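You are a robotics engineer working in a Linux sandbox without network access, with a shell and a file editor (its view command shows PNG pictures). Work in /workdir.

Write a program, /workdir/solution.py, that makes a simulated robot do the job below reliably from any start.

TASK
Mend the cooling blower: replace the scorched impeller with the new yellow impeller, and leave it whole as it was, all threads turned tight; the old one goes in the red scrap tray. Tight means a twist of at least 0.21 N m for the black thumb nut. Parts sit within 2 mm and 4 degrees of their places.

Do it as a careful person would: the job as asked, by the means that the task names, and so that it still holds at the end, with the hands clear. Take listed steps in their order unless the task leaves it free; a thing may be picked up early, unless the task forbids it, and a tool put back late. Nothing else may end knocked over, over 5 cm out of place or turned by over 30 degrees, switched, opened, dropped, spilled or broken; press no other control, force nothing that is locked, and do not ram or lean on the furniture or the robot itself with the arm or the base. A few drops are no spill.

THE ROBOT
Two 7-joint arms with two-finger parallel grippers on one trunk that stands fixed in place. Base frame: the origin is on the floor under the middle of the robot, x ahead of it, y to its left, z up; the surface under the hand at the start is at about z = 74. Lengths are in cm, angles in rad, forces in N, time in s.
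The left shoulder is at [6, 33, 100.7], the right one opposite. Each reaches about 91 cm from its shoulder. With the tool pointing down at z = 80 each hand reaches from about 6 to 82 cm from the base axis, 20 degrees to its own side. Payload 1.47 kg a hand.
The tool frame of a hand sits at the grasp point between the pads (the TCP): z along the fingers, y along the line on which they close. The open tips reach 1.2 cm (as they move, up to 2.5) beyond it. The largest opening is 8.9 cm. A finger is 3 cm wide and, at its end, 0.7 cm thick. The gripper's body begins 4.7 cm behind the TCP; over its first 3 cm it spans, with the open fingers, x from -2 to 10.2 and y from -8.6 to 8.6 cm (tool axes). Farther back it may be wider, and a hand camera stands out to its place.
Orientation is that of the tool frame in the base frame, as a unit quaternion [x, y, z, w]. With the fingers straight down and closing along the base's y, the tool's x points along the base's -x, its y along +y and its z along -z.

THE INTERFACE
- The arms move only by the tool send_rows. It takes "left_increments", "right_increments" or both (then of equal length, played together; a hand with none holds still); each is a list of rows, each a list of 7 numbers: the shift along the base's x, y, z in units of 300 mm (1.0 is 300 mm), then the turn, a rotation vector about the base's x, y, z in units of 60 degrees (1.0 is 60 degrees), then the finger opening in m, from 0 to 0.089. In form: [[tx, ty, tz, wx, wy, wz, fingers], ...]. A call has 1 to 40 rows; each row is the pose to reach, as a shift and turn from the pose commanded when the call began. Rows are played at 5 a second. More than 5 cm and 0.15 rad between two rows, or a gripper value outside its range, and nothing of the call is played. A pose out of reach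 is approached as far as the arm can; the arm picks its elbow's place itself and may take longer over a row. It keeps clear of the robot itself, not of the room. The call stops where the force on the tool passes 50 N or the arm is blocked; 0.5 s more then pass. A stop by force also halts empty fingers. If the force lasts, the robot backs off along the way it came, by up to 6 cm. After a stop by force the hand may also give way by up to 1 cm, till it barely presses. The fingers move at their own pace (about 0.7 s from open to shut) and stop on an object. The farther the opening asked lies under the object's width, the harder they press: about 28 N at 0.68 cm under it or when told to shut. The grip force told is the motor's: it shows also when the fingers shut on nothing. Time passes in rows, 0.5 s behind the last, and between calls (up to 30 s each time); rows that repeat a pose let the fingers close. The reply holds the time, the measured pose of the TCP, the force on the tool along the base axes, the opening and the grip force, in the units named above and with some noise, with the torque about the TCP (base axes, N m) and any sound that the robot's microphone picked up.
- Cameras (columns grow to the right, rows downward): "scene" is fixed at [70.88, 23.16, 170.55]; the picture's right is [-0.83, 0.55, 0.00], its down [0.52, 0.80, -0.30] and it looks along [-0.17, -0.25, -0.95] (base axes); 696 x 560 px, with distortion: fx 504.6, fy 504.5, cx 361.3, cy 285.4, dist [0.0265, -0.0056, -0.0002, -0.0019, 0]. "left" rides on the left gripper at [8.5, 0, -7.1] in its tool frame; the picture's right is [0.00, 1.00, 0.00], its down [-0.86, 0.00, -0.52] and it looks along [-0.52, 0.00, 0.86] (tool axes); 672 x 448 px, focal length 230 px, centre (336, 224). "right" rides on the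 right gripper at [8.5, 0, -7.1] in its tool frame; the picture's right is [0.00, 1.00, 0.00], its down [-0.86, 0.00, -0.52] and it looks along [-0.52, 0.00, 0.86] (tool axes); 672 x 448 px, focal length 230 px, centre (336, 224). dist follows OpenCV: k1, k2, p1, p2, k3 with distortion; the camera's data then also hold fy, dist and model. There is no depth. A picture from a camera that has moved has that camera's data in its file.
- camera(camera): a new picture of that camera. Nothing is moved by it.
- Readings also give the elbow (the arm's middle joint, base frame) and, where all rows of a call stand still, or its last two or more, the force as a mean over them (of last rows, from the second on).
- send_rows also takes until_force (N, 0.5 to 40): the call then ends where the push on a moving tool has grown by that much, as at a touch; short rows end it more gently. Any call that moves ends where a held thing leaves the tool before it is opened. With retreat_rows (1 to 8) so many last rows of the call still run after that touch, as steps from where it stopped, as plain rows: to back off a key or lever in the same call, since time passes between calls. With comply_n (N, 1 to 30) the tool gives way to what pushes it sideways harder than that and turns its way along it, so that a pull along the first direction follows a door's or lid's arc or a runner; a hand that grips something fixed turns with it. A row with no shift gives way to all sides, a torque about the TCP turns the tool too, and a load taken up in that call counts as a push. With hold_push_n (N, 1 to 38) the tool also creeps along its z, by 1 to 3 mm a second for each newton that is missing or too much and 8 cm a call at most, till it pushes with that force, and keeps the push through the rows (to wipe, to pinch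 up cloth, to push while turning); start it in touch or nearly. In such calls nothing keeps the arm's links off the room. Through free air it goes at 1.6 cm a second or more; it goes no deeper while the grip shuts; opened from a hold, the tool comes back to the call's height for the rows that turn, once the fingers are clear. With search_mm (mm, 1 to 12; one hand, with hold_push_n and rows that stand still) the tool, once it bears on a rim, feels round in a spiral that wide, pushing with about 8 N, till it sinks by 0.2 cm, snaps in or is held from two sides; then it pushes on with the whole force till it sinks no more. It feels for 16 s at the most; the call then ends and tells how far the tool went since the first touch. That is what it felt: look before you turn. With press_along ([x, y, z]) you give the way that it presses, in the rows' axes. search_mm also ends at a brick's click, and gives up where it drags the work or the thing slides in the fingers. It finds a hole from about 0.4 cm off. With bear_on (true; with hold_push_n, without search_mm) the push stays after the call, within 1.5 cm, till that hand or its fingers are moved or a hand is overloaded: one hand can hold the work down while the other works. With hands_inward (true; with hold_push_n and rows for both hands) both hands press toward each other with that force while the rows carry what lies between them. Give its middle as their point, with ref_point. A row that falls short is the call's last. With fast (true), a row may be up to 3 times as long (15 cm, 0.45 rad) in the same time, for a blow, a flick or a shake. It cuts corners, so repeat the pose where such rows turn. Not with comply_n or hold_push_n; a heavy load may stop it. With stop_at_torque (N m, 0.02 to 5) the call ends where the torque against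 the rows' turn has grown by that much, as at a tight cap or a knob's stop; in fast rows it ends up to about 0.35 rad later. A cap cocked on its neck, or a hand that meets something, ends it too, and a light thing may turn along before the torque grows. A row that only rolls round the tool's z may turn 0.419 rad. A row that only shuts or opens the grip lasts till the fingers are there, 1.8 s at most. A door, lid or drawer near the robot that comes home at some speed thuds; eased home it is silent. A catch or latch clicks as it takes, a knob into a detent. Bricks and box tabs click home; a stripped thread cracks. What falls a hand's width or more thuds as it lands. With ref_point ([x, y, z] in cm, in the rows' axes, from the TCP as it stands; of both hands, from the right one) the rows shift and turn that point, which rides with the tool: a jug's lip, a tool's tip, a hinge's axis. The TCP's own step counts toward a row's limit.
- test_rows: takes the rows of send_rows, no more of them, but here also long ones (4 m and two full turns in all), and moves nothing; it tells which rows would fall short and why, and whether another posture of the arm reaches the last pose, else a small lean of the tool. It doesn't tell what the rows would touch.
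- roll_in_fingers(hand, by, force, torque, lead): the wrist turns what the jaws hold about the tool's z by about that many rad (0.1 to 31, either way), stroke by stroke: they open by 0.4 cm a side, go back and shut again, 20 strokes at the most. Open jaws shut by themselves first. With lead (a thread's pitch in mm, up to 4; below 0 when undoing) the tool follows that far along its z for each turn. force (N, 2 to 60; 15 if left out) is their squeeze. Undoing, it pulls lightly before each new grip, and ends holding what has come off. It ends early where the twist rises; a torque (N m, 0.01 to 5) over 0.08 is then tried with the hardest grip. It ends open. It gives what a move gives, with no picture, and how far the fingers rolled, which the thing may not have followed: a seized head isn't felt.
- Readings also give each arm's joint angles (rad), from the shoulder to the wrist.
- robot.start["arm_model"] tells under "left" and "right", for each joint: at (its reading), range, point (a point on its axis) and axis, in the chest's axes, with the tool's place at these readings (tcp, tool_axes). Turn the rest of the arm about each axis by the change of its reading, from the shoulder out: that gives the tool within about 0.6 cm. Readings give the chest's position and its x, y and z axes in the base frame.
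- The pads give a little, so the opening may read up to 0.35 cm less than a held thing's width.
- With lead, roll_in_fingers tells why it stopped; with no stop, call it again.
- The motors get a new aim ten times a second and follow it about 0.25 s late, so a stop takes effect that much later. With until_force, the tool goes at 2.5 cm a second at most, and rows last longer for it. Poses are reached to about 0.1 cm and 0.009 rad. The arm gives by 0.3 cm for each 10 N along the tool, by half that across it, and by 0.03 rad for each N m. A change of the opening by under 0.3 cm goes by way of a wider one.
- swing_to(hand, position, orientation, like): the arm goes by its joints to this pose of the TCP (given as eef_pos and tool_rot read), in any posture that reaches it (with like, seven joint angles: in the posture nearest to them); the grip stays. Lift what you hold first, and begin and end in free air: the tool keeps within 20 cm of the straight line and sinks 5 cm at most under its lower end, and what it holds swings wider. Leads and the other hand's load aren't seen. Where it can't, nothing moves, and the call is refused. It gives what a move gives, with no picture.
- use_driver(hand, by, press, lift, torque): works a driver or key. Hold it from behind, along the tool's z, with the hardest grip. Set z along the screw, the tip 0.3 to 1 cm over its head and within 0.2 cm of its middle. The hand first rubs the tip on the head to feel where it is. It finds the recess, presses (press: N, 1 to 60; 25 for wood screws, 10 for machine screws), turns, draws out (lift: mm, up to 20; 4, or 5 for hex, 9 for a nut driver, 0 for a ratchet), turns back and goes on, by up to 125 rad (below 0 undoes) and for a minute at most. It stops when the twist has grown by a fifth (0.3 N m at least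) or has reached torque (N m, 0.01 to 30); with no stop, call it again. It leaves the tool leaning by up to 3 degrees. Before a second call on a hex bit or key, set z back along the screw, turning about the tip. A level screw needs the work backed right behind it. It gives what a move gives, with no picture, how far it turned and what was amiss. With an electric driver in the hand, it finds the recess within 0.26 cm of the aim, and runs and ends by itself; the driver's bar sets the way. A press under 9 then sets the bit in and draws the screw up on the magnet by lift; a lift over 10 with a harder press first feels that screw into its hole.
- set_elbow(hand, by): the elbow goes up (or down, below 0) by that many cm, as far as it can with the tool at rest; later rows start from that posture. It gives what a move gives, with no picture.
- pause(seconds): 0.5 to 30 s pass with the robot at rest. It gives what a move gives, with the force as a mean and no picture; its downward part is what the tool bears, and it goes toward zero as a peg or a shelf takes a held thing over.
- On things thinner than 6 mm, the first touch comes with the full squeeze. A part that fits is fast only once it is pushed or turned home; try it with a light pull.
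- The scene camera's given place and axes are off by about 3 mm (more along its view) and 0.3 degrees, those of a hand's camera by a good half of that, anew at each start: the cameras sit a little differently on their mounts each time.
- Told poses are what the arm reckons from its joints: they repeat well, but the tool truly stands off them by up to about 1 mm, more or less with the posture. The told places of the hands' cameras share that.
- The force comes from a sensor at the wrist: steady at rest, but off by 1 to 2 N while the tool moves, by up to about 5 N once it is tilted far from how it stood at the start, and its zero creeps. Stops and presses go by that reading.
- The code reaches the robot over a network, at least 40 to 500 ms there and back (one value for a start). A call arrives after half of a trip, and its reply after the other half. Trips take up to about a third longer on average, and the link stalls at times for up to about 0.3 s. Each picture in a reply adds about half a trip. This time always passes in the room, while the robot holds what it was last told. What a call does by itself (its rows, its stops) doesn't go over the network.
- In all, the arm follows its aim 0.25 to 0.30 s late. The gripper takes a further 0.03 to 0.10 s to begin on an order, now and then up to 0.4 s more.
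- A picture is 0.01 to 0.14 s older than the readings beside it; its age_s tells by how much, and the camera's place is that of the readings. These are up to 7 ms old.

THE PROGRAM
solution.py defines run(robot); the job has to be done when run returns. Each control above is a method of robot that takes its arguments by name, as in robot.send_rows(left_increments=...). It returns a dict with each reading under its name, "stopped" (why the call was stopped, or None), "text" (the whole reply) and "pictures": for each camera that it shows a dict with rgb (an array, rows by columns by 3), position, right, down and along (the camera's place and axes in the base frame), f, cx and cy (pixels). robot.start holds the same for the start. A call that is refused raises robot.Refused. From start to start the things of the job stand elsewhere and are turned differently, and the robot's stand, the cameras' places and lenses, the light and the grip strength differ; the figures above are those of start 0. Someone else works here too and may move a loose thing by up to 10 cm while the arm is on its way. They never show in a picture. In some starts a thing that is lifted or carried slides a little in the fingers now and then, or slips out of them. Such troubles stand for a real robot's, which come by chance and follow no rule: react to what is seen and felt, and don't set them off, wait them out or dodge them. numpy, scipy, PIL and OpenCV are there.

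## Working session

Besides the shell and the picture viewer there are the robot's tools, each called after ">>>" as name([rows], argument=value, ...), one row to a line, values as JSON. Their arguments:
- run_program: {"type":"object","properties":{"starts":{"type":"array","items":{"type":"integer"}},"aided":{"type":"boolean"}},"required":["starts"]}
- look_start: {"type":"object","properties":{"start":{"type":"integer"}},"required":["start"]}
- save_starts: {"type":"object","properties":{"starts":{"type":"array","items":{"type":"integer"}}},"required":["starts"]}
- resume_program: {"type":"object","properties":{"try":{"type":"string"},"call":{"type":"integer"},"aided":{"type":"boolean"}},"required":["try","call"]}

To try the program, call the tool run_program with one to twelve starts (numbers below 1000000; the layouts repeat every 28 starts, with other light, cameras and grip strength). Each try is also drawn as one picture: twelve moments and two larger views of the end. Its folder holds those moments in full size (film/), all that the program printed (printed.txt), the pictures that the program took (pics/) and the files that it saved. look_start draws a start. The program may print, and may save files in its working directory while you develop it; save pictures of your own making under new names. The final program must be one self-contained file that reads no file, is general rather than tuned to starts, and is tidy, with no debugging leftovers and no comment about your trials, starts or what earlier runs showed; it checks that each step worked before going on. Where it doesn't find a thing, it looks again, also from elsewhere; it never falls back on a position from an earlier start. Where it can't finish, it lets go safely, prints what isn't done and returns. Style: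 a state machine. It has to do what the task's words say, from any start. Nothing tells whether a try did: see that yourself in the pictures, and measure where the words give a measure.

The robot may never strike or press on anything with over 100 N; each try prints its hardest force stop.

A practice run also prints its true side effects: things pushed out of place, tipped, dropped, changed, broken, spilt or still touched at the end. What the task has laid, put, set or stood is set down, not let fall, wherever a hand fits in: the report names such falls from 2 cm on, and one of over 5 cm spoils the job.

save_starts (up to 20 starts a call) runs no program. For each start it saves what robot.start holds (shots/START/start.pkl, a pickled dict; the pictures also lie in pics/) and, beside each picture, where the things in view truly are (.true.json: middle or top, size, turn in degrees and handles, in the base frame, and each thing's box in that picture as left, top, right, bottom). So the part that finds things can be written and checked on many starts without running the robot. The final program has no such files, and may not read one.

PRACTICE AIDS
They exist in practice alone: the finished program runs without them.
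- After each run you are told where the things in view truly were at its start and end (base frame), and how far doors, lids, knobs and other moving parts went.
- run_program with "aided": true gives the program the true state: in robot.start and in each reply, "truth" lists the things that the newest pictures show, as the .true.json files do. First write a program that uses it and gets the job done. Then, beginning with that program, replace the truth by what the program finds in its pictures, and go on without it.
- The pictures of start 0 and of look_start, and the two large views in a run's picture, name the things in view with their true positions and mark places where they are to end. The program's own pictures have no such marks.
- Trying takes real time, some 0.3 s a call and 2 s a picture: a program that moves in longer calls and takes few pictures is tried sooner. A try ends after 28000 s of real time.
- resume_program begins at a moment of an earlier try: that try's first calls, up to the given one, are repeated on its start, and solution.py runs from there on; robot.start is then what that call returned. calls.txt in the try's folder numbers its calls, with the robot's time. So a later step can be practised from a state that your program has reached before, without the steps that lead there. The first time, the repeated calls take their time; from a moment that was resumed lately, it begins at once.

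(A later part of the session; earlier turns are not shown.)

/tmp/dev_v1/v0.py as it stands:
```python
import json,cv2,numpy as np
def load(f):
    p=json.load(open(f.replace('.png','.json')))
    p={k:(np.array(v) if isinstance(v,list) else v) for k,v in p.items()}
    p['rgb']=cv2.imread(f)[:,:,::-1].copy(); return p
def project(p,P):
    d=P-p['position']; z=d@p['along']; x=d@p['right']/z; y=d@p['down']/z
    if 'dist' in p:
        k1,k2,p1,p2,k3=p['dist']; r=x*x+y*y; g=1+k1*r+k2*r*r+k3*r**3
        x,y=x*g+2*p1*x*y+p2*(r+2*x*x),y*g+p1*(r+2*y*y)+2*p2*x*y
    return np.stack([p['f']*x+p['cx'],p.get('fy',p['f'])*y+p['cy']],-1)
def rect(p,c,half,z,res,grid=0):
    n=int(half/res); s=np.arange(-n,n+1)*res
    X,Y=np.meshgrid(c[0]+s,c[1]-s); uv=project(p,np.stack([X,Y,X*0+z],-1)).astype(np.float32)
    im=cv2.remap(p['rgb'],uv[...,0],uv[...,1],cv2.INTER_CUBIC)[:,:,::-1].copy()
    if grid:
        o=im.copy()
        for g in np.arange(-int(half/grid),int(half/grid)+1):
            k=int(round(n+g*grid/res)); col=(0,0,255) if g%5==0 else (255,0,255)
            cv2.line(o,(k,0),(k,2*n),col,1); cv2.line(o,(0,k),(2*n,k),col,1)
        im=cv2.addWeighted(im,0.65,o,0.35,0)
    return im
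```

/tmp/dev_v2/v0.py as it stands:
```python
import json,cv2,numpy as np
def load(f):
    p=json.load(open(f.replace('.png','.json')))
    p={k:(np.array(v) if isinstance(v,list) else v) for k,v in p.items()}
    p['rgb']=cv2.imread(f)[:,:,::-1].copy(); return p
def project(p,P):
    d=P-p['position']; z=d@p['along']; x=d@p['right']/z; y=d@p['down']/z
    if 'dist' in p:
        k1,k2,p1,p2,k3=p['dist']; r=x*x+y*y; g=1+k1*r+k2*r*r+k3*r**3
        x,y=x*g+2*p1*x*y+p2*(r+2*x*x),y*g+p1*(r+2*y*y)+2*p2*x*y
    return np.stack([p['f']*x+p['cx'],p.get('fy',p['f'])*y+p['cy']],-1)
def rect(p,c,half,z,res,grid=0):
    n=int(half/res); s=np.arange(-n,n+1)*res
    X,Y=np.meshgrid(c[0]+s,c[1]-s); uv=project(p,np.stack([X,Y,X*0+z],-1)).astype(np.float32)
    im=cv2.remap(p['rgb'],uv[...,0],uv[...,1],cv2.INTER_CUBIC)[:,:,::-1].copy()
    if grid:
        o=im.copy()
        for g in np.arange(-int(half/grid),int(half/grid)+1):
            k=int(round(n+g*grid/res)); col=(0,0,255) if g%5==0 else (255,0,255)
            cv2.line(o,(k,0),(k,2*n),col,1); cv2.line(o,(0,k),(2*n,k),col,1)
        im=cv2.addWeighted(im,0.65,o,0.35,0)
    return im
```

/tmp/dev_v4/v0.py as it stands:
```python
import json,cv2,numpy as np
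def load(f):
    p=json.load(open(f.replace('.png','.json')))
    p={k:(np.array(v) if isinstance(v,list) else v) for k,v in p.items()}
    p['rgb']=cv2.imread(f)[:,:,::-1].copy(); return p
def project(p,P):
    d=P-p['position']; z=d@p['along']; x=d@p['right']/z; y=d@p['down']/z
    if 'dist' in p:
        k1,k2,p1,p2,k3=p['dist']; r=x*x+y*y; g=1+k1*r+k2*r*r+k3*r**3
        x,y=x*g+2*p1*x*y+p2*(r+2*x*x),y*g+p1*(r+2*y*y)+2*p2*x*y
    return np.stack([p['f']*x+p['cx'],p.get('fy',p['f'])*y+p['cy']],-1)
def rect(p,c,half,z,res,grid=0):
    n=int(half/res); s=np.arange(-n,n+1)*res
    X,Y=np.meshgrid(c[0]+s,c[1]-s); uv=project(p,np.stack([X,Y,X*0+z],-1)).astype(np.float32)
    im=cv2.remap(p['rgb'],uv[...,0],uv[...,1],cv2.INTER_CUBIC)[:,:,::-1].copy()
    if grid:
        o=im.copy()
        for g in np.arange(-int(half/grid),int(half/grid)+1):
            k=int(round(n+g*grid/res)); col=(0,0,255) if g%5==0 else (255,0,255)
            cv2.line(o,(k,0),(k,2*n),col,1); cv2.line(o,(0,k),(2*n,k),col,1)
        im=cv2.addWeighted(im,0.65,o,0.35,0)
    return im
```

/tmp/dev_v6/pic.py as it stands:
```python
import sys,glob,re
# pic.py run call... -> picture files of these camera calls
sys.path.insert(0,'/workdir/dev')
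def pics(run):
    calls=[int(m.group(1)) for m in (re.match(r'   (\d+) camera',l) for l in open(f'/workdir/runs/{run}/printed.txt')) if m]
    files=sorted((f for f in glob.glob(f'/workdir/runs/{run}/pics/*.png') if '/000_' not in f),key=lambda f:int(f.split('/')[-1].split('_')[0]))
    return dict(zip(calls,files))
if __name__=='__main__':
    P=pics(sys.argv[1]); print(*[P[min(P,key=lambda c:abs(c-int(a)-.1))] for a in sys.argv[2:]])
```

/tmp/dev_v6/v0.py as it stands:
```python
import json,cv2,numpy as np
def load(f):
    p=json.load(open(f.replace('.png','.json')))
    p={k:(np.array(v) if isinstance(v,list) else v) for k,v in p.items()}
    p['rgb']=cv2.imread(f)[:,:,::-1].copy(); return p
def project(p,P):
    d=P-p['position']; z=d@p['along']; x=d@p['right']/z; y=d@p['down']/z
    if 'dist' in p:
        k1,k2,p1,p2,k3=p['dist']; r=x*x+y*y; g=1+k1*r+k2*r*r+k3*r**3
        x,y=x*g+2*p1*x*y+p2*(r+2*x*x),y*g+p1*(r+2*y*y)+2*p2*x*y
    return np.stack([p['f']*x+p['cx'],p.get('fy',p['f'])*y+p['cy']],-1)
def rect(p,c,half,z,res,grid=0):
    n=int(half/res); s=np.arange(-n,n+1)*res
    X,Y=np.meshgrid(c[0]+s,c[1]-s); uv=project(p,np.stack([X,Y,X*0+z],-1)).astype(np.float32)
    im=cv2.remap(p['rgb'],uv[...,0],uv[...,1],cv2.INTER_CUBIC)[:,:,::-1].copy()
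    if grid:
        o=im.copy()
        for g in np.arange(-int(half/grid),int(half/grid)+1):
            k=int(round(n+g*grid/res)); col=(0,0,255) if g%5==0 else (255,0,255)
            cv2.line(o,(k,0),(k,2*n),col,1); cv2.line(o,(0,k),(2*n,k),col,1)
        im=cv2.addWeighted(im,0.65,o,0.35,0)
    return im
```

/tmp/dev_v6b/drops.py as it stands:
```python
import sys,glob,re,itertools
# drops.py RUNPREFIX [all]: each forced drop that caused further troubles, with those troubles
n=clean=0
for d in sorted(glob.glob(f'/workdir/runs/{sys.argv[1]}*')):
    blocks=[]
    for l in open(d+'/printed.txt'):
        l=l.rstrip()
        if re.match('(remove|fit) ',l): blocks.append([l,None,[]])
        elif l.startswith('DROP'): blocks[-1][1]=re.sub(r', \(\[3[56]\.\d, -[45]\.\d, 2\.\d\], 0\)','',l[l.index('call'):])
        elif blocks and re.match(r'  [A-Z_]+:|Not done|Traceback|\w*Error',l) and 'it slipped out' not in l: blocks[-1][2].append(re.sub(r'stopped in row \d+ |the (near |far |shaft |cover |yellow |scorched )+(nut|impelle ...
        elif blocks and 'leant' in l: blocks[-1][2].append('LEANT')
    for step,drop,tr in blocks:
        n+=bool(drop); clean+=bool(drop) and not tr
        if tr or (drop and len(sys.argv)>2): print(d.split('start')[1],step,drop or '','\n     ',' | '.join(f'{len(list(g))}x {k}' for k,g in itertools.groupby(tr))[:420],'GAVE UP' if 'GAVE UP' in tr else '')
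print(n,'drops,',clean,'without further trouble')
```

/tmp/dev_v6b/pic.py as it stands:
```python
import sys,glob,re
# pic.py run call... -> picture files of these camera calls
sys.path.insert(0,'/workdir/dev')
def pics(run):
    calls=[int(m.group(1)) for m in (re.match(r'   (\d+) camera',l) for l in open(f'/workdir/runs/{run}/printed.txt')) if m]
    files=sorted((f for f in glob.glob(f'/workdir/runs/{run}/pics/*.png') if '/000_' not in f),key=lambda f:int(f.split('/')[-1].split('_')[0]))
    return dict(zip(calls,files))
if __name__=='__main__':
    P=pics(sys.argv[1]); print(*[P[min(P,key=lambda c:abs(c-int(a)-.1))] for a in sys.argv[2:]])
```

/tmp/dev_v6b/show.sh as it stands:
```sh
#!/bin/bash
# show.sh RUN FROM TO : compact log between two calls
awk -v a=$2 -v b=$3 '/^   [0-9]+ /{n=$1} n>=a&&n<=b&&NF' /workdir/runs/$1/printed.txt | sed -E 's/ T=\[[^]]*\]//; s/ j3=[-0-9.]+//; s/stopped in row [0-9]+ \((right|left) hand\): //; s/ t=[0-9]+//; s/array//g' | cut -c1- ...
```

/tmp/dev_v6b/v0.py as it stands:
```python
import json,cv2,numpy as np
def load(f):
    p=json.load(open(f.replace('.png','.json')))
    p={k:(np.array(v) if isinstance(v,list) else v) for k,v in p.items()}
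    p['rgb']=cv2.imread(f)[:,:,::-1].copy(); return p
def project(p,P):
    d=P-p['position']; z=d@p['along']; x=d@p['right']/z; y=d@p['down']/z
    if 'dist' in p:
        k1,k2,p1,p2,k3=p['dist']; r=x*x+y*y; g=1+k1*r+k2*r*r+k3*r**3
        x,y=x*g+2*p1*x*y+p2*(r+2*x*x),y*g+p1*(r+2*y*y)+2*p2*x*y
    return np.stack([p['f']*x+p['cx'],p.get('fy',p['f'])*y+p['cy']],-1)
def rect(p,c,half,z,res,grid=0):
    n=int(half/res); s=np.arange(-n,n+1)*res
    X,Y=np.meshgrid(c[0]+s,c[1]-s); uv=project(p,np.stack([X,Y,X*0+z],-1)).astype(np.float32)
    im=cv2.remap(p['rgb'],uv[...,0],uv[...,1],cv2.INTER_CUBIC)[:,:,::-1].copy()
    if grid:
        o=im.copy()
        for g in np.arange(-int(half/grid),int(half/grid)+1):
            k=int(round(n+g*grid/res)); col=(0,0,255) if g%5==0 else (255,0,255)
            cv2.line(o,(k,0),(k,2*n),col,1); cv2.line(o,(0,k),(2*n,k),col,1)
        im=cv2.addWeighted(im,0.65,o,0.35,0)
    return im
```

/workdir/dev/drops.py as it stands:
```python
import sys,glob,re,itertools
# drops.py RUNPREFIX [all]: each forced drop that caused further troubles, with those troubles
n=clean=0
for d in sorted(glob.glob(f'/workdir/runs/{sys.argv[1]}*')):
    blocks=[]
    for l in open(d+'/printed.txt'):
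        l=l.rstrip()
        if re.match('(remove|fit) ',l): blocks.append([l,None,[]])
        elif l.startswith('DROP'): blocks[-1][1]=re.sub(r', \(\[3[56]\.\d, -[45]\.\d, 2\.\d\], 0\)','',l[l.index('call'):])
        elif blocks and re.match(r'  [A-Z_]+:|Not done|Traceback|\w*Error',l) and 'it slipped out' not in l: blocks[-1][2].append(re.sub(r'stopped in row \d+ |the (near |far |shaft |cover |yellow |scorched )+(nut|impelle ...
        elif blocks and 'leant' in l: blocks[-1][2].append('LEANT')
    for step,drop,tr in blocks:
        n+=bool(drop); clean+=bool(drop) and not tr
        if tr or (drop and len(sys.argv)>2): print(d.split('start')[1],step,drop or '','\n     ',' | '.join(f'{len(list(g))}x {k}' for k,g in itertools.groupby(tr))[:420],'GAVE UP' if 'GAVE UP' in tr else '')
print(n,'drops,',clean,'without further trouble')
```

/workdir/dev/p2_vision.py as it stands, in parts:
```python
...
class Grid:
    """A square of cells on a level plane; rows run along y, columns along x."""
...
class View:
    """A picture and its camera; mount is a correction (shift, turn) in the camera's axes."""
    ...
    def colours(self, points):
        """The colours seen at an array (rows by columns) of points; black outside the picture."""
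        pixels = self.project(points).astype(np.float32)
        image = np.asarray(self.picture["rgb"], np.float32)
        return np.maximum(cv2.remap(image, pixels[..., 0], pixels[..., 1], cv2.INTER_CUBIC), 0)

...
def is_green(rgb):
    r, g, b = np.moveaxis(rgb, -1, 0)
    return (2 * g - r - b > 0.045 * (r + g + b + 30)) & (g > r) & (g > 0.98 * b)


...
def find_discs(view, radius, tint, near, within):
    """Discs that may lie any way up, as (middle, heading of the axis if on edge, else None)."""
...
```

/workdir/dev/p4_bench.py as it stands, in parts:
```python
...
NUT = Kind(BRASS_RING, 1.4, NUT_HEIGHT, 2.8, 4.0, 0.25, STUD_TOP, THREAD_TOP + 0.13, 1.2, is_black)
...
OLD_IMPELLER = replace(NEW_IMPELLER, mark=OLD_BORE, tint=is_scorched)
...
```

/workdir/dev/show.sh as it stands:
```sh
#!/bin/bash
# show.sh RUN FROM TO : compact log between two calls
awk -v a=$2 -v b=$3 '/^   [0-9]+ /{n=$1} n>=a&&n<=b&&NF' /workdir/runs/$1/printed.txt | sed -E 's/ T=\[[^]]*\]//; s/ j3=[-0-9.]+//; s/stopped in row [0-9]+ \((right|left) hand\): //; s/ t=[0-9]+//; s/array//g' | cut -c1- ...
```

>>> run_program(starts=[151,100,101,102,103,104,105,106,109,111,114,115], aided=true)

```text
start 151: the program ran to its end; ended at 1592 s after 613 calls; force stops 0; side effects: none; picture: runs/022_start151/film.png
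truly, at the start (base frame, cm): yellow impeller middle [51.8, -0.6, 75.6], turned 107.0 degrees; blower cover middle [56.5, -13.1, 82.9], turned 180.0 degrees; black thumb nut middle [56.5, -13.0, 82.9], turned 180.0 degrees; black thumb nut middle [63.3, -13.0, 82.5], turned 180.0 degrees; black thumb nut middle [49.7, -13.0, 82.5], turned 180.0 degrees; scorched impeller middle [56.5, -13.0, 80.6], turned 180.0 degrees; scrap tray top [38.8, -11.5, 74.4], turned 180.0 degrees; red scrap tray middle [38.8, -11.5, 75.8], turned 180.0 degrees; leaflet middle [58.4, -46.5, 87.3], turned 180.0 degrees
truly, at the end (base frame, cm): yellow impeller middle [51.8, -0.6, 75.6], turned 107.0 degrees; blower cover middle [65.2, -26.7, 75.5], turned 180.0 degrees; black thumb nut middle [60.3, -9.7, 75.5], turned -30.0 degrees; black thumb nut middle [73.3, -18.6, 74.7], turned -31.0 degrees; black thumb nut middle [43.8, -28.3, 74.7], turned -23.0 degrees; scorched impeller middle [56.5, -13.0, 80.6], turned -180.0 degrees; scrap tray top [38.8, -11.5, 74.4], turned 180.0 degrees; red scrap tray middle [38.8, -11.5, 75.8], turned 180.0 degrees; leaflet middle [58.4, -46.5, 87.3], turned 180.0 degrees

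start 100: the program ran to its end; ended at 888 s after 382 calls; force stops 0; side effects: none; picture: runs/022_start100/film.png
truly, at the start (base frame, cm): yellow impeller middle [76.6, -7.6, 75.6], turned 138.0 degrees; blower cover middle [61.5, -8.1, 82.9], turned 180.0 degrees; black thumb nut middle [61.5, -8.0, 82.9], turned 180.0 degrees; black thumb nut middle [68.3, -8.0, 82.5], turned 180.0 degrees; black thumb nut middle [54.7, -8.0, 82.5], turned 180.0 degrees; scorched impeller middle [61.5, -8.0, 80.6], turned 180.0 degrees; scrap tray top [43.8, -6.5, 74.4], turned 180.0 degrees; leaflet middle [60.4, -33.7, 87.3], turned 170.0 degrees; red scrap tray middle [43.8, -6.5, 75.8], turned 180.0 degrees
truly, at the end (base frame, cm): yellow impeller middle [76.6, -7.6, 75.6], turned 138.0 degrees; blower cover middle [56.7, 6.2, 75.5], turned 180.0 degrees; black thumb nut middle [67.0, -20.0, 74.7], turned -164.0 degrees; black thumb nut middle [73.6, -18.4, 74.7], turned -68.0 degrees; black thumb nut middle [43.8, 5.6, 74.7], turned -34.0 degrees; scorched impeller middle [37.0, 5.8, 77.4], turned -126.0 degrees; scrap tray top [43.8, -6.5, 74.4], turned 180.0 degrees; leaflet middle [60.4, -33.7, 87.3], turned 170.0 degrees; red scrap tray middle [43.8, -6.5, 75.8], turned 180.0 degrees

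start 101: the program ran to its end; ended at 1639 s after 828 calls; force stops 0; side effects: none; picture: runs/022_start101/film.png
truly, at the start (base frame, cm): yellow impeller middle [70.1, 3.4, 75.6], turned 19.0 degrees; blower cover middle [56.5, -3.0, 82.9], turned 180.0 degrees; black thumb nut middle [56.5, -3.0, 82.9], turned -180.0 degrees; black thumb nut middle [63.3, -3.0, 82.5], turned -180.0 degrees; black thumb nut middle [49.7, -3.0, 82.5], turned -180.0 degrees; scorched impeller middle [56.5, -3.0, 80.6], turned -180.0 degrees; scrap tray top [38.8, -1.5, 74.4], turned 180.0 degrees; leaflet middle [55.6, -31.1, 87.3], turned 177.0 degrees; red scrap tray middle [38.8, -1.5, 75.8], turned 180.0 degrees
truly, at the end (base frame, cm): yellow impeller middle [56.5, -3.0, 80.6], turned 23.0 degrees; blower cover middle [56.5, -3.1, 82.9], turned 180.0 degrees; black thumb nut middle [56.5, -3.0, 82.9], turned 107.0 degrees; black thumb nut middle [63.3, -3.0, 82.5], turned 130.0 degrees; black thumb nut middle [49.7, -3.0, 82.5], turned -115.0 degrees; scorched impeller middle [38.7, -1.4, 76.0], turned -171.0 degrees; scrap tray top [38.8, -1.5, 74.4], turned -180.0 degrees; leaflet middle [55.6, -31.1, 87.3], turned 177.0 degrees; red scrap tray middle [38.8, -1.5, 75.8], turned -180.0 degrees

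start 102: the program ran to its end; ended at 1415 s after 711 calls; force stops 0; side effects: none; picture: runs/022_start102/film.png
truly, at the start (base frame, cm): yellow impeller middle [77.0, -0.7, 75.6], turned -5.0 degrees; blower cover middle [61.5, -8.1, 82.9], turned 180.0 degrees; black thumb nut middle [61.5, -8.0, 82.9], turned 180.0 degrees; black thumb nut middle [68.3, -8.0, 82.5], turned 180.0 degrees; black thumb nut middle [54.7, -8.0, 82.5], turned 180.0 degrees; scorched impeller middle [61.5, -8.0, 80.6], turned 180.0 degrees; scrap tray top [43.8, -6.5, 74.4], turned 180.0 degrees; leaflet middle [63.6, -35.0, 87.3], turned -167.0 degrees; red scrap tray middle [43.8, -6.5, 75.8], turned 180.0 degrees
truly, at the end (base frame, cm): yellow impeller middle [61.5, -8.0, 80.6], turned -5.0 degrees; blower cover middle [61.5, -8.1, 82.9], turned -180.0 degrees; black thumb nut middle [61.5, -8.0, 82.9], turned -52.0 degrees; black thumb nut middle [68.3, -8.0, 82.5], turned 13.0 degrees; black thumb nut middle [54.7, -8.0, 82.5], turned -116.0 degrees; scorched impeller middle [43.9, -6.2, 76.0], turned -170.0 degrees; scrap tray top [43.8, -6.5, 74.4], turned -180.0 degrees; leaflet middle [63.6, -35.0, 87.3], turned -167.0 degrees; red scrap tray middle [43.8, -6.5, 75.8], turned -180.0 degrees

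start 103: the program ran to its end; ended at 2835 s after 826 calls; force stops 0; side effects: none; picture: runs/022_start103/film.png
truly, at the start (base frame, cm): yellow impeller middle [74.2, 2.9, 75.6], turned 18.0 degrees; blower cover middle [61.5, -3.0, 82.9], turned 180.0 degrees; black thumb nut middle [61.5, -3.0, 82.9], turned -180.0 degrees; black thumb nut middle [68.3, -3.0, 82.5], turned -180.0 degrees; black thumb nut middle [54.7, -3.0, 82.5], turned -180.0 degrees; scorched impeller middle [61.5, -3.0, 80.6], turned -180.0 degrees; scrap tray top [43.8, -1.5, 74.4], turned 180.0 degrees; leaflet middle [56.1, -28.7, 87.3], turned 177.0 degrees; red scrap tray middle [43.8, -1.5, 75.8], turned 180.0 degrees
truly, at the end (base frame, cm): yellow impeller middle [61.5, -3.0, 80.6], turned 15.0 degrees; blower cover middle [56.8, 11.4, 75.5], turned 180.0 degrees; black thumb nut middle [47.6, 10.5, 74.7], turned -85.0 degrees; black thumb nut middle [72.7, -13.5, 74.7], turned -79.0 degrees; black thumb nut middle [48.8, -14.2, 74.7], turned -30.0 degrees; scorched impeller middle [43.9, -1.5, 76.0], turned -159.0 degrees; scrap tray top [43.8, -1.5, 74.4], turned 180.0 degrees; leaflet middle [56.1, -28.7, 87.3], turned 177.0 degrees; red scrap tray middle [43.8, -1.5, 75.8], turned 180.0 degrees

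start 104: the program ran to its end; ended at 1211 s after 715 calls; force stops 0; side effects: none; picture: runs/022_start104/film.png
truly, at the start (base frame, cm): yellow impeller middle [70.2, 1.9, 75.6], turned 60.0 degrees; blower cover middle [61.5, -8.1, 82.9], turned 180.0 degrees; black thumb nut middle [61.5, -8.0, 82.9], turned 180.0 degrees; black thumb nut middle [68.3, -8.0, 82.5], turned 180.0 degrees; black thumb nut middle [54.7, -8.0, 82.5], turned 180.0 degrees; scorched impeller middle [61.5, -8.0, 80.6], turned 180.0 degrees; scrap tray top [43.8, -6.5, 74.4], turned 180.0 degrees; leaflet middle [55.1, -36.3, 87.3], turned 176.0 degrees; red scrap tray middle [43.8, -6.5, 75.8], turned 180.0 degrees
truly, at the end (base frame, cm): yellow impeller middle [61.5, -8.0, 80.6], turned 64.0 degrees; blower cover middle [61.5, -8.0, 82.9], turned 180.0 degrees; black thumb nut middle [61.5, -8.0, 82.9], turned 0.0 degrees; black thumb nut middle [68.3, -8.0, 82.5], turned 24.0 degrees; black thumb nut middle [54.7, -8.0, 82.5], turned 149.0 degrees; scorched impeller middle [43.7, -6.4, 76.0], turned -171.0 degrees; scrap tray top [43.8, -6.5, 74.4], turned -180.0 degrees; leaflet middle [55.1, -36.3, 87.3], turned 176.0 degrees; red scrap tray middle [43.8, -6.5, 75.8], turned -180.0 degrees

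start 105: the program ran to its end; ended at 1587 s after 664 calls; force stops 0; side effects: none; picture: runs/022_start105/film.png
truly, at the start (base frame, cm): yellow impeller middle [73.9, -0.6, 75.6], turned -145.0 degrees; blower cover middle [66.5, -13.1, 82.9], turned 180.0 degrees; black thumb nut middle [66.5, -13.0, 82.9], turned 180.0 degrees; black thumb nut middle [73.3, -13.0, 82.5], turned 180.0 degrees; black thumb nut middle [59.7, -13.0, 82.5], turned 180.0 degrees; scorched impeller middle [66.5, -13.0, 80.6], turned 180.0 degrees; scrap tray top [48.8, -11.5, 74.4], turned 180.0 degrees; red scrap tray middle [48.8, -11.5, 75.8], turned 180.0 degrees
truly, at the end (base frame, cm): yellow impeller middle [80.9, -21.1, 75.6], turned 38.0 degrees; blower cover middle [53.0, -27.4, 75.5], turned 180.0 degrees; black thumb nut middle [65.7, 2.3, 74.7], turned -174.0 degrees; black thumb nut middle [74.6, -24.1, 74.7], turned -106.0 degrees; black thumb nut middle [57.7, -0.3, 74.7], turned -26.0 degrees; scorched impeller middle [49.0, -11.5, 76.0], turned -159.0 degrees; scrap tray top [48.8, -11.5, 74.4], turned 180.0 degrees; red scrap tray middle [48.8, -11.5, 75.8], turned 180.0 degrees; leaflet middle [71.6, -41.4, 87.3], turned -162.0 degrees

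start 106: the program ran to its end; ended at 1551 s after 688 calls; force stops 0; side effects: none; picture: runs/022_start106/film.png
truly, at the start (base frame, cm): yellow impeller middle [83.4, -8.1, 75.6], turned 20.0 degrees; blower cover middle [61.5, -3.0, 82.9], turned 180.0 degrees; black thumb nut middle [61.5, -3.0, 82.9], turned -180.0 degrees; black thumb nut middle [68.3, -3.0, 82.5], turned -180.0 degrees; black thumb nut middle [54.7, -3.0, 82.5], turned -180.0 degrees; scorched impeller middle [61.5, -3.0, 80.6], turned -180.0 degrees; scrap tray top [43.8, -1.5, 74.4], turned 180.0 degrees; red scrap tray middle [43.8, -1.5, 75.8], turned 180.0 degrees; leaflet middle [56.4, -34.7, 87.3], turned -179.0 degrees
truly, at the end (base frame, cm): yellow impeller middle [61.5, -3.0, 80.6], turned 19.0 degrees; blower cover middle [70.3, -16.7, 75.5], turned 180.0 degrees; black thumb nut middle [59.0, -6.9, 79.9], turned -12.0 degrees; black thumb nut middle [54.3, 10.5, 74.7], turned -23.0 degrees; black thumb nut middle [46.2, -15.1, 74.7], turned -42.0 degrees; scorched impeller middle [43.8, -1.4, 76.0], turned -170.0 degrees; scrap tray top [43.8, -1.5, 74.4], turned 180.0 degrees; leaflet middle [56.4, -34.7, 87.3], turned -179.0 degrees; red scrap tray middle [43.8, -1.5, 75.8], turned 180.0 degrees

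start 109: the program ran to its end; ended at 1885 s after 719 calls; force stops 0; side effects: none; picture: runs/022_start109/film.png
truly, at the start (base frame, cm): yellow impeller middle [83.9, -0.4, 75.6], turned -1.0 degrees; blower cover middle [61.5, -8.1, 82.9], turned 180.0 degrees; black thumb nut middle [61.5, -8.0, 82.9], turned 180.0 degrees; black thumb nut middle [68.3, -8.0, 82.5], turned 180.0 degrees; black thumb nut middle [54.7, -8.0, 82.5], turned 180.0 degrees; scorched impeller middle [61.5, -8.0, 80.6], turned 180.0 degrees; scrap tray top [43.8, -6.5, 74.4], turned 180.0 degrees; red scrap tray middle [43.8, -6.5, 75.8], turned 180.0 degrees; leaflet middle [63.5, -33.1, 87.3], turned -175.0 degrees
truly, at the end (base frame, cm): yellow impeller middle [61.5, -8.0, 80.6], turned 34.0 degrees; blower cover middle [56.7, 6.1, 75.5], turned -179.0 degrees; black thumb nut middle [58.2, -11.7, 79.5], turned 177.0 degrees; black thumb nut middle [73.5, -17.7, 74.7], turned -80.0 degrees; black thumb nut middle [47.1, -18.4, 74.7], turned -180.0 degrees; scorched impeller middle [43.9, -6.4, 76.0], turned -169.0 degrees; scrap tray top [43.8, -6.5, 74.4], turned 180.0 degrees; leaflet middle [63.5, -33.1, 87.3], turned -175.0 degrees; red scrap tray middle [43.8, -6.5, 75.8], turned 180.0 degrees

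start 111: the program ran to its end; ended at 2700 s after 1056 calls; force stops 0; side effects: none; picture: runs/022_start111/film.png
truly, at the start (base frame, cm): yellow impeller middle [63.1, 9.1, 75.6], turned -124.0 degrees; blower cover middle [66.5, -3.0, 82.9], turned 180.0 degrees; black thumb nut middle [66.5, -3.0, 82.9], turned -180.0 degrees; black thumb nut middle [73.3, -3.0, 82.5], turned -180.0 degrees; black thumb nut middle [59.7, -3.0, 82.5], turned -180.0 degrees; scorched impeller middle [66.5, -3.0, 80.6], turned -180.0 degrees; scrap tray top [48.8, -1.5, 74.4], turned 180.0 degrees; leaflet middle [65.5, -30.0, 87.3], turned 174.0 degrees; red scrap tray middle [48.8, -1.5, 75.8], turned 180.0 degrees
truly, at the end (base frame, cm): yellow impeller middle [66.5, -3.0, 80.6], turned -136.0 degrees; blower cover middle [66.5, -3.0, 82.9], turned 180.0 degrees; black thumb nut middle [66.5, -3.0, 82.9], turned -41.0 degrees; black thumb nut middle [73.3, -3.0, 82.5], turned -107.0 degrees; black thumb nut middle [59.7, -3.0, 82.5], turned -133.0 degrees; scorched impeller middle [48.8, -1.2, 76.0], turned -177.0 degrees; scrap tray top [48.8, -1.5, 74.4], turned -180.0 degrees; leaflet middle [65.5, -30.0, 87.3], turned 174.0 degrees; red scrap tray middle [48.8, -1.5, 75.8], turned -180.0 degrees

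start 114: the program ran to its end; ended at 1683 s after 888 calls; force stops 0; side effects: none; picture: runs/022_start114/film.png
truly, at the start (base frame, cm): yellow impeller middle [79.1, -10.9, 75.6], turned -137.0 degrees; blower cover middle [66.5, -13.1, 82.9], turned 180.0 degrees; black thumb nut middle [66.5, -13.0, 82.9], turned 180.0 degrees; black thumb nut middle [73.3, -13.0, 82.5], turned 180.0 degrees; black thumb nut middle [59.7, -13.0, 82.5], turned 180.0 degrees; scorched impeller middle [66.5, -13.0, 80.6], turned 180.0 degrees; scrap tray top [48.8, -11.5, 74.4], turned 180.0 degrees; red scrap tray middle [48.8, -11.5, 75.8], turned 180.0 degrees; leaflet middle [63.2, -39.6, 87.3], turned -168.0 degrees
truly, at the end (base frame, cm): yellow impeller middle [66.5, -13.0, 80.6], turned -135.0 degrees; blower cover middle [66.6, -13.1, 82.9], turned 180.0 degrees; black thumb nut middle [66.5, -13.0, 82.9], turned 68.0 degrees; black thumb nut middle [73.3, -13.0, 82.5], turned 25.0 degrees; black thumb nut middle [59.7, -13.0, 82.5], turned 136.0 degrees; scorched impeller middle [48.9, -11.3, 76.0], turned -169.0 degrees; scrap tray top [48.8, -11.5, 74.4], turned 180.0 degrees; red scrap tray middle [48.8, -11.5, 75.8], turned 180.0 degrees; leaflet middle [63.2, -39.6, 87.3], turned -168.0 degrees

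start 115: the program ran to its end; ended at 1963 s after 819 calls; force stops 0; side effects: none; picture: runs/022_start115/film.png
truly, at the start (base frame, cm): yellow impeller middle [74.0, -6.3, 75.6], turned 34.0 degrees; blower cover middle [61.5, -3.1, 82.9], turned 180.0 degrees; black thumb nut middle [61.5, -3.0, 82.9], turned 180.0 degrees; black thumb nut middle [68.3, -3.0, 82.5], turned 180.0 degrees; black thumb nut middle [54.7, -3.0, 82.5], turned 180.0 degrees; scorched impeller middle [61.5, -3.0, 80.6], turned 180.0 degrees; scrap tray top [43.8, -1.5, 74.4], turned 180.0 degrees; red scrap tray middle [43.8, -1.5, 75.8], turned 180.0 degrees; leaflet middle [63.2, -33.8, 87.3], turned -170.0 degrees
truly, at the end (base frame, cm): yellow impeller middle [61.5, -3.0, 80.6], turned 37.0 degrees; blower cover middle [61.5, -3.0, 82.9], turned 180.0 degrees; black thumb nut middle [61.5, -3.0, 82.9], turned 47.0 degrees; black thumb nut middle [65.6, -5.6, 82.6], turned -77.0 degrees; black thumb nut middle [52.7, 9.8, 74.7], turned -36.0 degrees; scorched impeller middle [43.9, -1.3, 76.0], turned -172.0 degrees; scrap tray top [43.8, -1.5, 74.4], turned 180.0 degrees; leaflet middle [63.2, -33.8, 87.3], turned -170.0 degrees; red scrap tray middle [43.8, -1.5, 75.8], turned 180.0 degrees
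```

```bash
cd /workdir; python3 dev/drops.py 022 | cut -c1-430; cat runs/022*/printed.txt | grep "# on stud" | awk '{k=$4" "$5" "$(NF-1); a[k]=a[k]" "$NF} END{for(k in a) print k, a[k]}' | cut -c1-300
```

```text
100 remove the scorched impeller call 309 from [-8.9, 0.8, 16.0] to [([13.5, 13.7, 3.3], 90)] 
      1x LOCATE:  had fallen over | 1x LOCATE: there is no room to turn  over | 11x SET_ASIDE: there is no room for  | 1x GIVE_UP: there is no room for  | 1x GAVE UP GAVE UP
101 fit the far cover nut call 548 from [2.4, 15.2, 13.0] to [([0.5, 17.4, 0.7], 180)] 
      2x LOCATE:  had fallen over | 1x LOCATE: the fingers missed  
102 fit the near cover nut call 547 from [-14.3, -10.1, 14.3] to [([-14.7, -8.2, 0.7], 180)] 
      3x LOCATE:  had fallen over 
103 remove the shaft nut call 257 from [2.0, -4.9, 13.6] to [([3.4, -9.4, 0.7], 180)] 
      1x LOCATE:  had fallen over | 1x LOCATE: (left hand): the held thing left the tool; the command | 2x LOCATE:  had fallen over 
103 fit the shaft nut call 479 from [-17.4, 13.6, 12.2] to [([-14.0, 13.6, 0.7], 180)] 
      13x LOCATE: the fingers missed  | 1x GAVE UP GAVE UP
105 remove the far cover nut call 156 from [8.0, -11.2, 12.5] to [([11.3, -12.6, 0.7], 180)] 
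      3x LOCATE:  had fallen over 
105 fit the yellow impeller call 456 from [1.6, 2.4, 16.2] to [([7.7, 14.1, 1.6], 180)] 
      9x LOCATE: there is no room to turn  over | 1x LOCATE: the fingers missed  | 2x LOCATE: there is no room to turn  over | 1x GAVE UP GAVE UP
106 fit the shaft nut call 412 from [-0.0, -0.0, 13.2] to [([-2.8, -3.5, 5.9], 41)] 
      12x LOCATE: the fingers met something over  | 1x GAVE UP GAVE UP
109 remove the shaft nut call 306 from [3.5, -5.7, 13.7] to [([1.5, -8.8, 0.7], 180)] 
      1x LOCATE: (right hand): the held thing left the tool; the comman | 2x LOCATE:  had fallen over 
109 fit the shaft nut call 499 from [-0.0, 0.0, 13.6] to [([-3.8, -2.8, 6.2], 90)] 
      1x LOCATE: the fingers missed  | 12x LOCATE: the fingers met something over  | 1x GAVE UP GAVE UP
111 fit the near cover nut call 770 from [-7.4, -1.0, 14.4] to [([-5.8, -15.2, 1.4], 90)] 
      1x LOCATE:  is not to be seen | 4x LOCATE:  had fallen over 
114 fit the shaft nut call 385 from [-0.0, -0.0, 12.8] to [([-0.1, 0.1, 9.7], 0)] 
      1x LOCATE: (right hand): the held thing left the tool; the comman 
114 fit the near cover nut call 707 from [-13.6, -9.1, 14.3] to [([-12.9, -14.2, 0.7], 180)] 
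      3x LOCATE:  had fallen over 
115 remove the far cover nut call 179 from [11.2, -11.2, 12.9] to [([14.1, -12.0, 0.7], 180)] 
      3x LOCATE:  had fallen over 
115 fit the far cover nut call 634 from [6.8, 0.1, 14.2] to [([4.1, -2.6, 8.6], 180)] 
      4x LOCATE:  is not to be seen | 1x GAVE UP GAVE UP
151 remove the shaft nut call 264 from [4.0, 3.5, 13.7] to [([3.8, 3.3, 1.5], 0)] 
      2x LOCATE: the fingers missed  | 1x LOCATE:  is not to be seen | 3x LOCATE: the fingers missed  | 1x LOCATE:  is not to be seen | 1x GAVE UP GAVE UP
54 drops, 38 without further trouble
shaft nut False  -0.69 -0.579 -0.549 -0.679 -0.609 -0.62 -0.619 -0.64 -0.609 -0.48 -0.629 -0.519
far cover False  -0.64 -0.67 -0.71 -0.559 -0.549 -0.639 -0.589 -0.679
near cover True  0.751 0.01 0.74 0.021 0.0 0.731 0.74 -0.019 0.0
cover True True  0.029 0.02 -0.023 0.005 0.01 -0.001 0.009
yellow impeller True  0.016 0.016 0.027 0.029 0.029 0.026 -0.004 0.028 -0.014 -0.004 -0.005 -0.004 -0.004 0.019 -0.011
near cover False  -0.589 -0.609 -0.61
far cover True  0.021 -0.009 -0.01 -0.077 -0.02
shaft nut True  0.001 0.02 -0.02 0.781 -0.009 0.75 0.0 0.001
```

```bash
cd /workdir; F='camera|truth (leaflet|red|blower)|g=0.0 .*[^P]$'; echo 103; dev/show.sh 022_start103 479 540 150 | grep -E '#|LOCATE|truth black' | head -16; echo 115; dev/show.sh 022_start115 634 700 150 | grep -E '#|LOCATE|truth black' | head -8;  echo 151; dev/show.sh 022_start151 264 400 150 | grep -E '#|LOCATE|truth black' | head -24; echo 100;  dev/show.sh 022_start100 309 400 150 | grep -E '#|LOCATE|truth scor' | head -20; python3 dev/mont.py /tmp/m.png 3 1 186,124,486,424 $(python3 dev/pic.py 022_start103 482) $(python3 dev/pic.py 022_start115 637) $(python3 dev/pic.py 022_start151 267) $(python3 dev/pic.py 022_start106 415) $(python3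 dev/pic.py 022_start109 502) $(python3 dev/pic.py 022_start100 330); cat dev/mont.py
```

```text
103
      truth black thumb nut (47.6, 10.5, 74.7) -85.0 180
   # ranged shaft nut None None
   # upset None
   # ranged shaft nut None None
   # upset (([53.671,  3.402, 74.77 ]), 90.0)
   # turn over Lie.ON_EDGE True left 0 90.0 0.0
  LOCATE: the fingers missed the shaft nut
   # ranged shaft nut None None
   # upset (([53.696,  3.527, 74.77 ]), 90.0)
   # turn over Lie.ON_EDGE True left 0 90.0 0.0
  LOCATE: the fingers missed the shaft nut
115
      truth black thumb nut (65.6, -5.6, 82.6) -77.0 180
   # ranged far cover nut None None
   # upset None
   # on stud far cover nut False -0.64
   # ranged far cover nut None None
   # upset None
   # ranged far cover nut None None
   # upset None
151
      truth black thumb nut (60.3, -9.7, 75.5) -30.0 0
   # ranged shaft nut None None
   # upset None
   # on stud shaft nut False -0.579
   # ranged shaft nut None None
   # upset (([ 53.476, -12.457,  82.19 ]), 180.0)
   # turn over Lie.ON_EDGE False right 0.0 7.382 0.0
  LOCATE: the fingers missed the shaft nut
   # ranged shaft nut None None
   # upset (([ 59.84 , -24.195,  74.39 ]), 125.53764724731445)
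   # turn over Lie.ON_EDGE False right 0.0 -54.724 0.0
  LOCATE: the fingers missed the shaft nut
   # ranged shaft nut None None
   # upset None
   # ranged shaft nut None None
   # upset None
   # ranged shaft nut None None
   # upset None
   # on stud shaft nut False -0.549
   # ranged shaft nut None None
   # upset None
   # ranged shaft nut None None
   # upset None
   # on stud shaft nut False -0.679
100
      truth scorched impeller (74.9, 5.7, 77.4) -164.0 90
   # ranged scorched impeller None None
   # upset None
   # ranged scorched impeller None None
   # upset None
   # ranged scorched impeller None None
   # upset (([75.026,  5.698, 74.07 ]), 108.4349479675293)
   # turn over Lie.ON_EDGE False right 26.0 13.278 3.2
  LOCATE: the scorched impeller had fallen over
      truth scorched impeller (37.4, 6.2, 77.3) -126.0 90
   # ranged scorched impeller (([37.015,  4.272, 74.07 ]), 0.0) None
   # upset (([37.277,  6.038, 74.07 ]), 143.13018417358398)
   # turn over Lie.ON_EDGE True left -19 -36.87 6.72
  LOCATE: there is no room to turn the scorched impeller over
import sys,cv2,numpy as np,os
# mont.py out cols scale crop(l,t,r,b|-) files...
out,cols,sc,crop=sys.argv[1],int(sys.argv[2]),float(sys.argv[3]),sys.argv[4]
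ims=[]
for f in sys.argv[5:]:
    im=cv2.imread(f)
    if crop!='-':
        l,t,r,b=map(int,crop.split(','));im=im[t:b,l:r]
    im=cv2.resize(im,None,fx=sc,fy=sc,interpolation=cv2.INTER_CUBIC if sc>1 else cv2.INTER_AREA)
    g=float(os.environ.get('G',1))
    if g!=1: im=(255*(im/255.)**g).astype(np.uint8)
    cv2.putText(im,'/'.join(f.split('/')[-3:]).replace('pics/','').replace('runs/',''),(3,12),0,0.4,(0,255,255),1)
    ims.append(im)
h=max(i.shape[0] for i in ims);w=max(i.shape[1] for i in ims)
ims=[cv2.copyMakeBorder(i,0,h-i.shape[0],0,w-i.shape[1],0) for i in ims]
while len(ims)%cols: ims.append(ims[0]*0)
cv2.imwrite(out,np.vstack([np.hstack(ims[i:i+cols]) for i in range(0,len(ims),cols)]))
```

View /tmp/m.png

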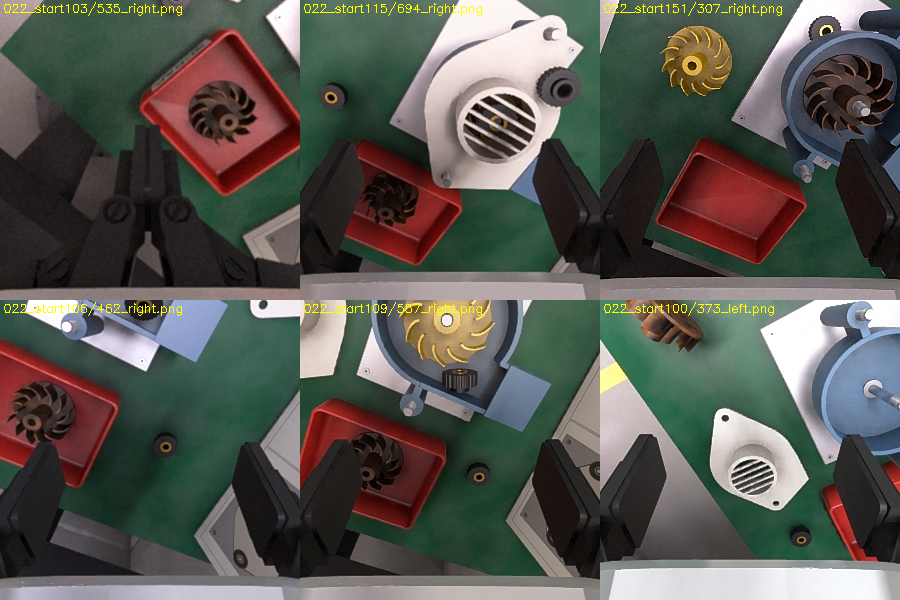

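```bash
cd /workdir; for f in runs/0[0-2]*/printed.txt; do awk -v f=$(basename $(dirname $f)) '/^(remove|fit) /{s=$0} /^   [0-9]+ [rl] .*left the tool/{match($0,/p=\[[^]]*\]/); p=substr($0,RSTART,RLENGTH); match($0,/w=[0-9.]+/); w=substr($0,RSTART,RLENGTH); match($0,/in row [0-9]+/); print f,s,"call",$1,"rows",$3,substr($0,RSTART,RLENGTH),p,w}' $f; done; echo; grep -l "slipped out" runs/0[01]*/printed.txt runs/020*/printed.txt | grep -v 013_; dev/show.sh 022_start103 479 500 150 | grep -E 'camera|#'
```

```text
008_start5 fit the shaft nut call 317 rows 8 in row 8 p=[66.32, -1.93, 85.69] w=0.0
008_start5 fit the far cover nut call 477 rows 14 in row 14 p=[68.11, -1.79, 88.15] w=0.0
009_start8 fit the cover call 444 rows 14 in row 5 p=[63.39, -17.47, 85.37] w=0.0
010_start22 fit the yellow impeller call 290 rows 1 in row 1 p=[60.76, -3.47, 88.89] w=0.0
010_start8 fit the yellow impeller call 292 rows 6 in row 3 p=[76.25, -12.75, 90.38] w=0.0
012_start16 fit the far cover nut call 521 rows 9 in row 3 p=[68.28, -8.06, 84.48] w=2.76
012_start6 remove the shaft nut call 237 rows 23 in row 22 p=[51.62, -12.06, 87.63] w=2.23
014_start29 remove the far cover nut call 157 rows 14 in row 14 p=[37.45, 10.5, 81.72] w=0.0
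014_start33 remove the shaft nut call 244 rows 6 in row 6 p=[72.64, -24.26, 87.73] w=0.0
021_start103 remove the shaft nut call 287 rows 4 in row 1 p=[66.24, -15.04, 81.52] w=0.0
021_start103 remove the scorched impeller call 352 rows 1 in row 1 p=[57.79, -1.95, 81.3] w=3.4
022_start103 remove the shaft nut call 296 rows 8 in row 1 p=[45.25, 11.02, 89.1] w=0.0
022_start109 remove the shaft nut call 325 rows 7 in row 3 p=[45.62, 6.88, 78.88] w=0.0
022_start114 fit the shaft nut call 386 rows 1 in row 1 p=[66.47, -13.08, 86.91] w=0.0

runs/008_start5/printed.txt
runs/009_start8/printed.txt
runs/010_start22/printed.txt
runs/010_start8/printed.txt
runs/014_start29/printed.txt
runs/014_start33/printed.txt
   479 camera scene
   482 camera right
   484 camera right
   486 camera right
   # ranged shaft nut None None
   # upset None
   488 camera right
   490 camera right
   491 camera scene
   493 camera right
   495 camera right
   497 camera right
   # ranged shaft nut None None
   499 camera right
   # upset (([53.671,  3.402, 74.77 ]), 90.0)
```

```bash
cd /workdir; cat > /tmp/t12.py <<'EOF'
import sys; sys.path.insert(0,'/tmp')
from t4 import *
ims=[]
for r,calls,c,kind in (('022_start103',(484,486,490),(47.6,10.5,75.05),NUT),('022_start115',(637,639),(65.6,-5.6,82.85),NUT),('022_start103',(499,),(53.7,3.4,75.8),NUT),('022_start100',(316,318),(74.9,5.7,76.2),OLD_IMPELLER)):
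    P=pics(r)
    for k in calls:
        k=min(P,key=lambda x:abs(x-k)); v=View(load(P[k])); c=np.array(c); g=Grid(c,6,.1); rgb=cv2.blur(v.colours(g.points),(3,3))
        print(r,k,[(m.round(1),a) for m,a in find_discs(v,kind.radius,kind.tint,c,5)])
        ims.append(np.vstack([np.clip(rgb[...,::-1],0,255),np.dstack([kind.tint(rgb)*255]*3),np.dstack([~is_green(rgb)*255]*3)]))
cv2.imwrite('/tmp/m.png',np.hstack(ims).astype(np.uint8))
EOF
python3 /tmp/t12.py
```

```text
022_start103 484 []
022_start103 486 []
022_start103 490 []
022_start115 636 []
022_start115 638 [(array([60.1, -4.6, 82.8]), None)]
022_start103 499 [(array([58.6, -1.2, 75.8]), None)]
022_start100 315 []
022_start100 317 [(array([75.2,  6. , 76.2]), 107.35403442382812), (array([75.2,  6.2, 76.2]), 107.35403251647949)]
```

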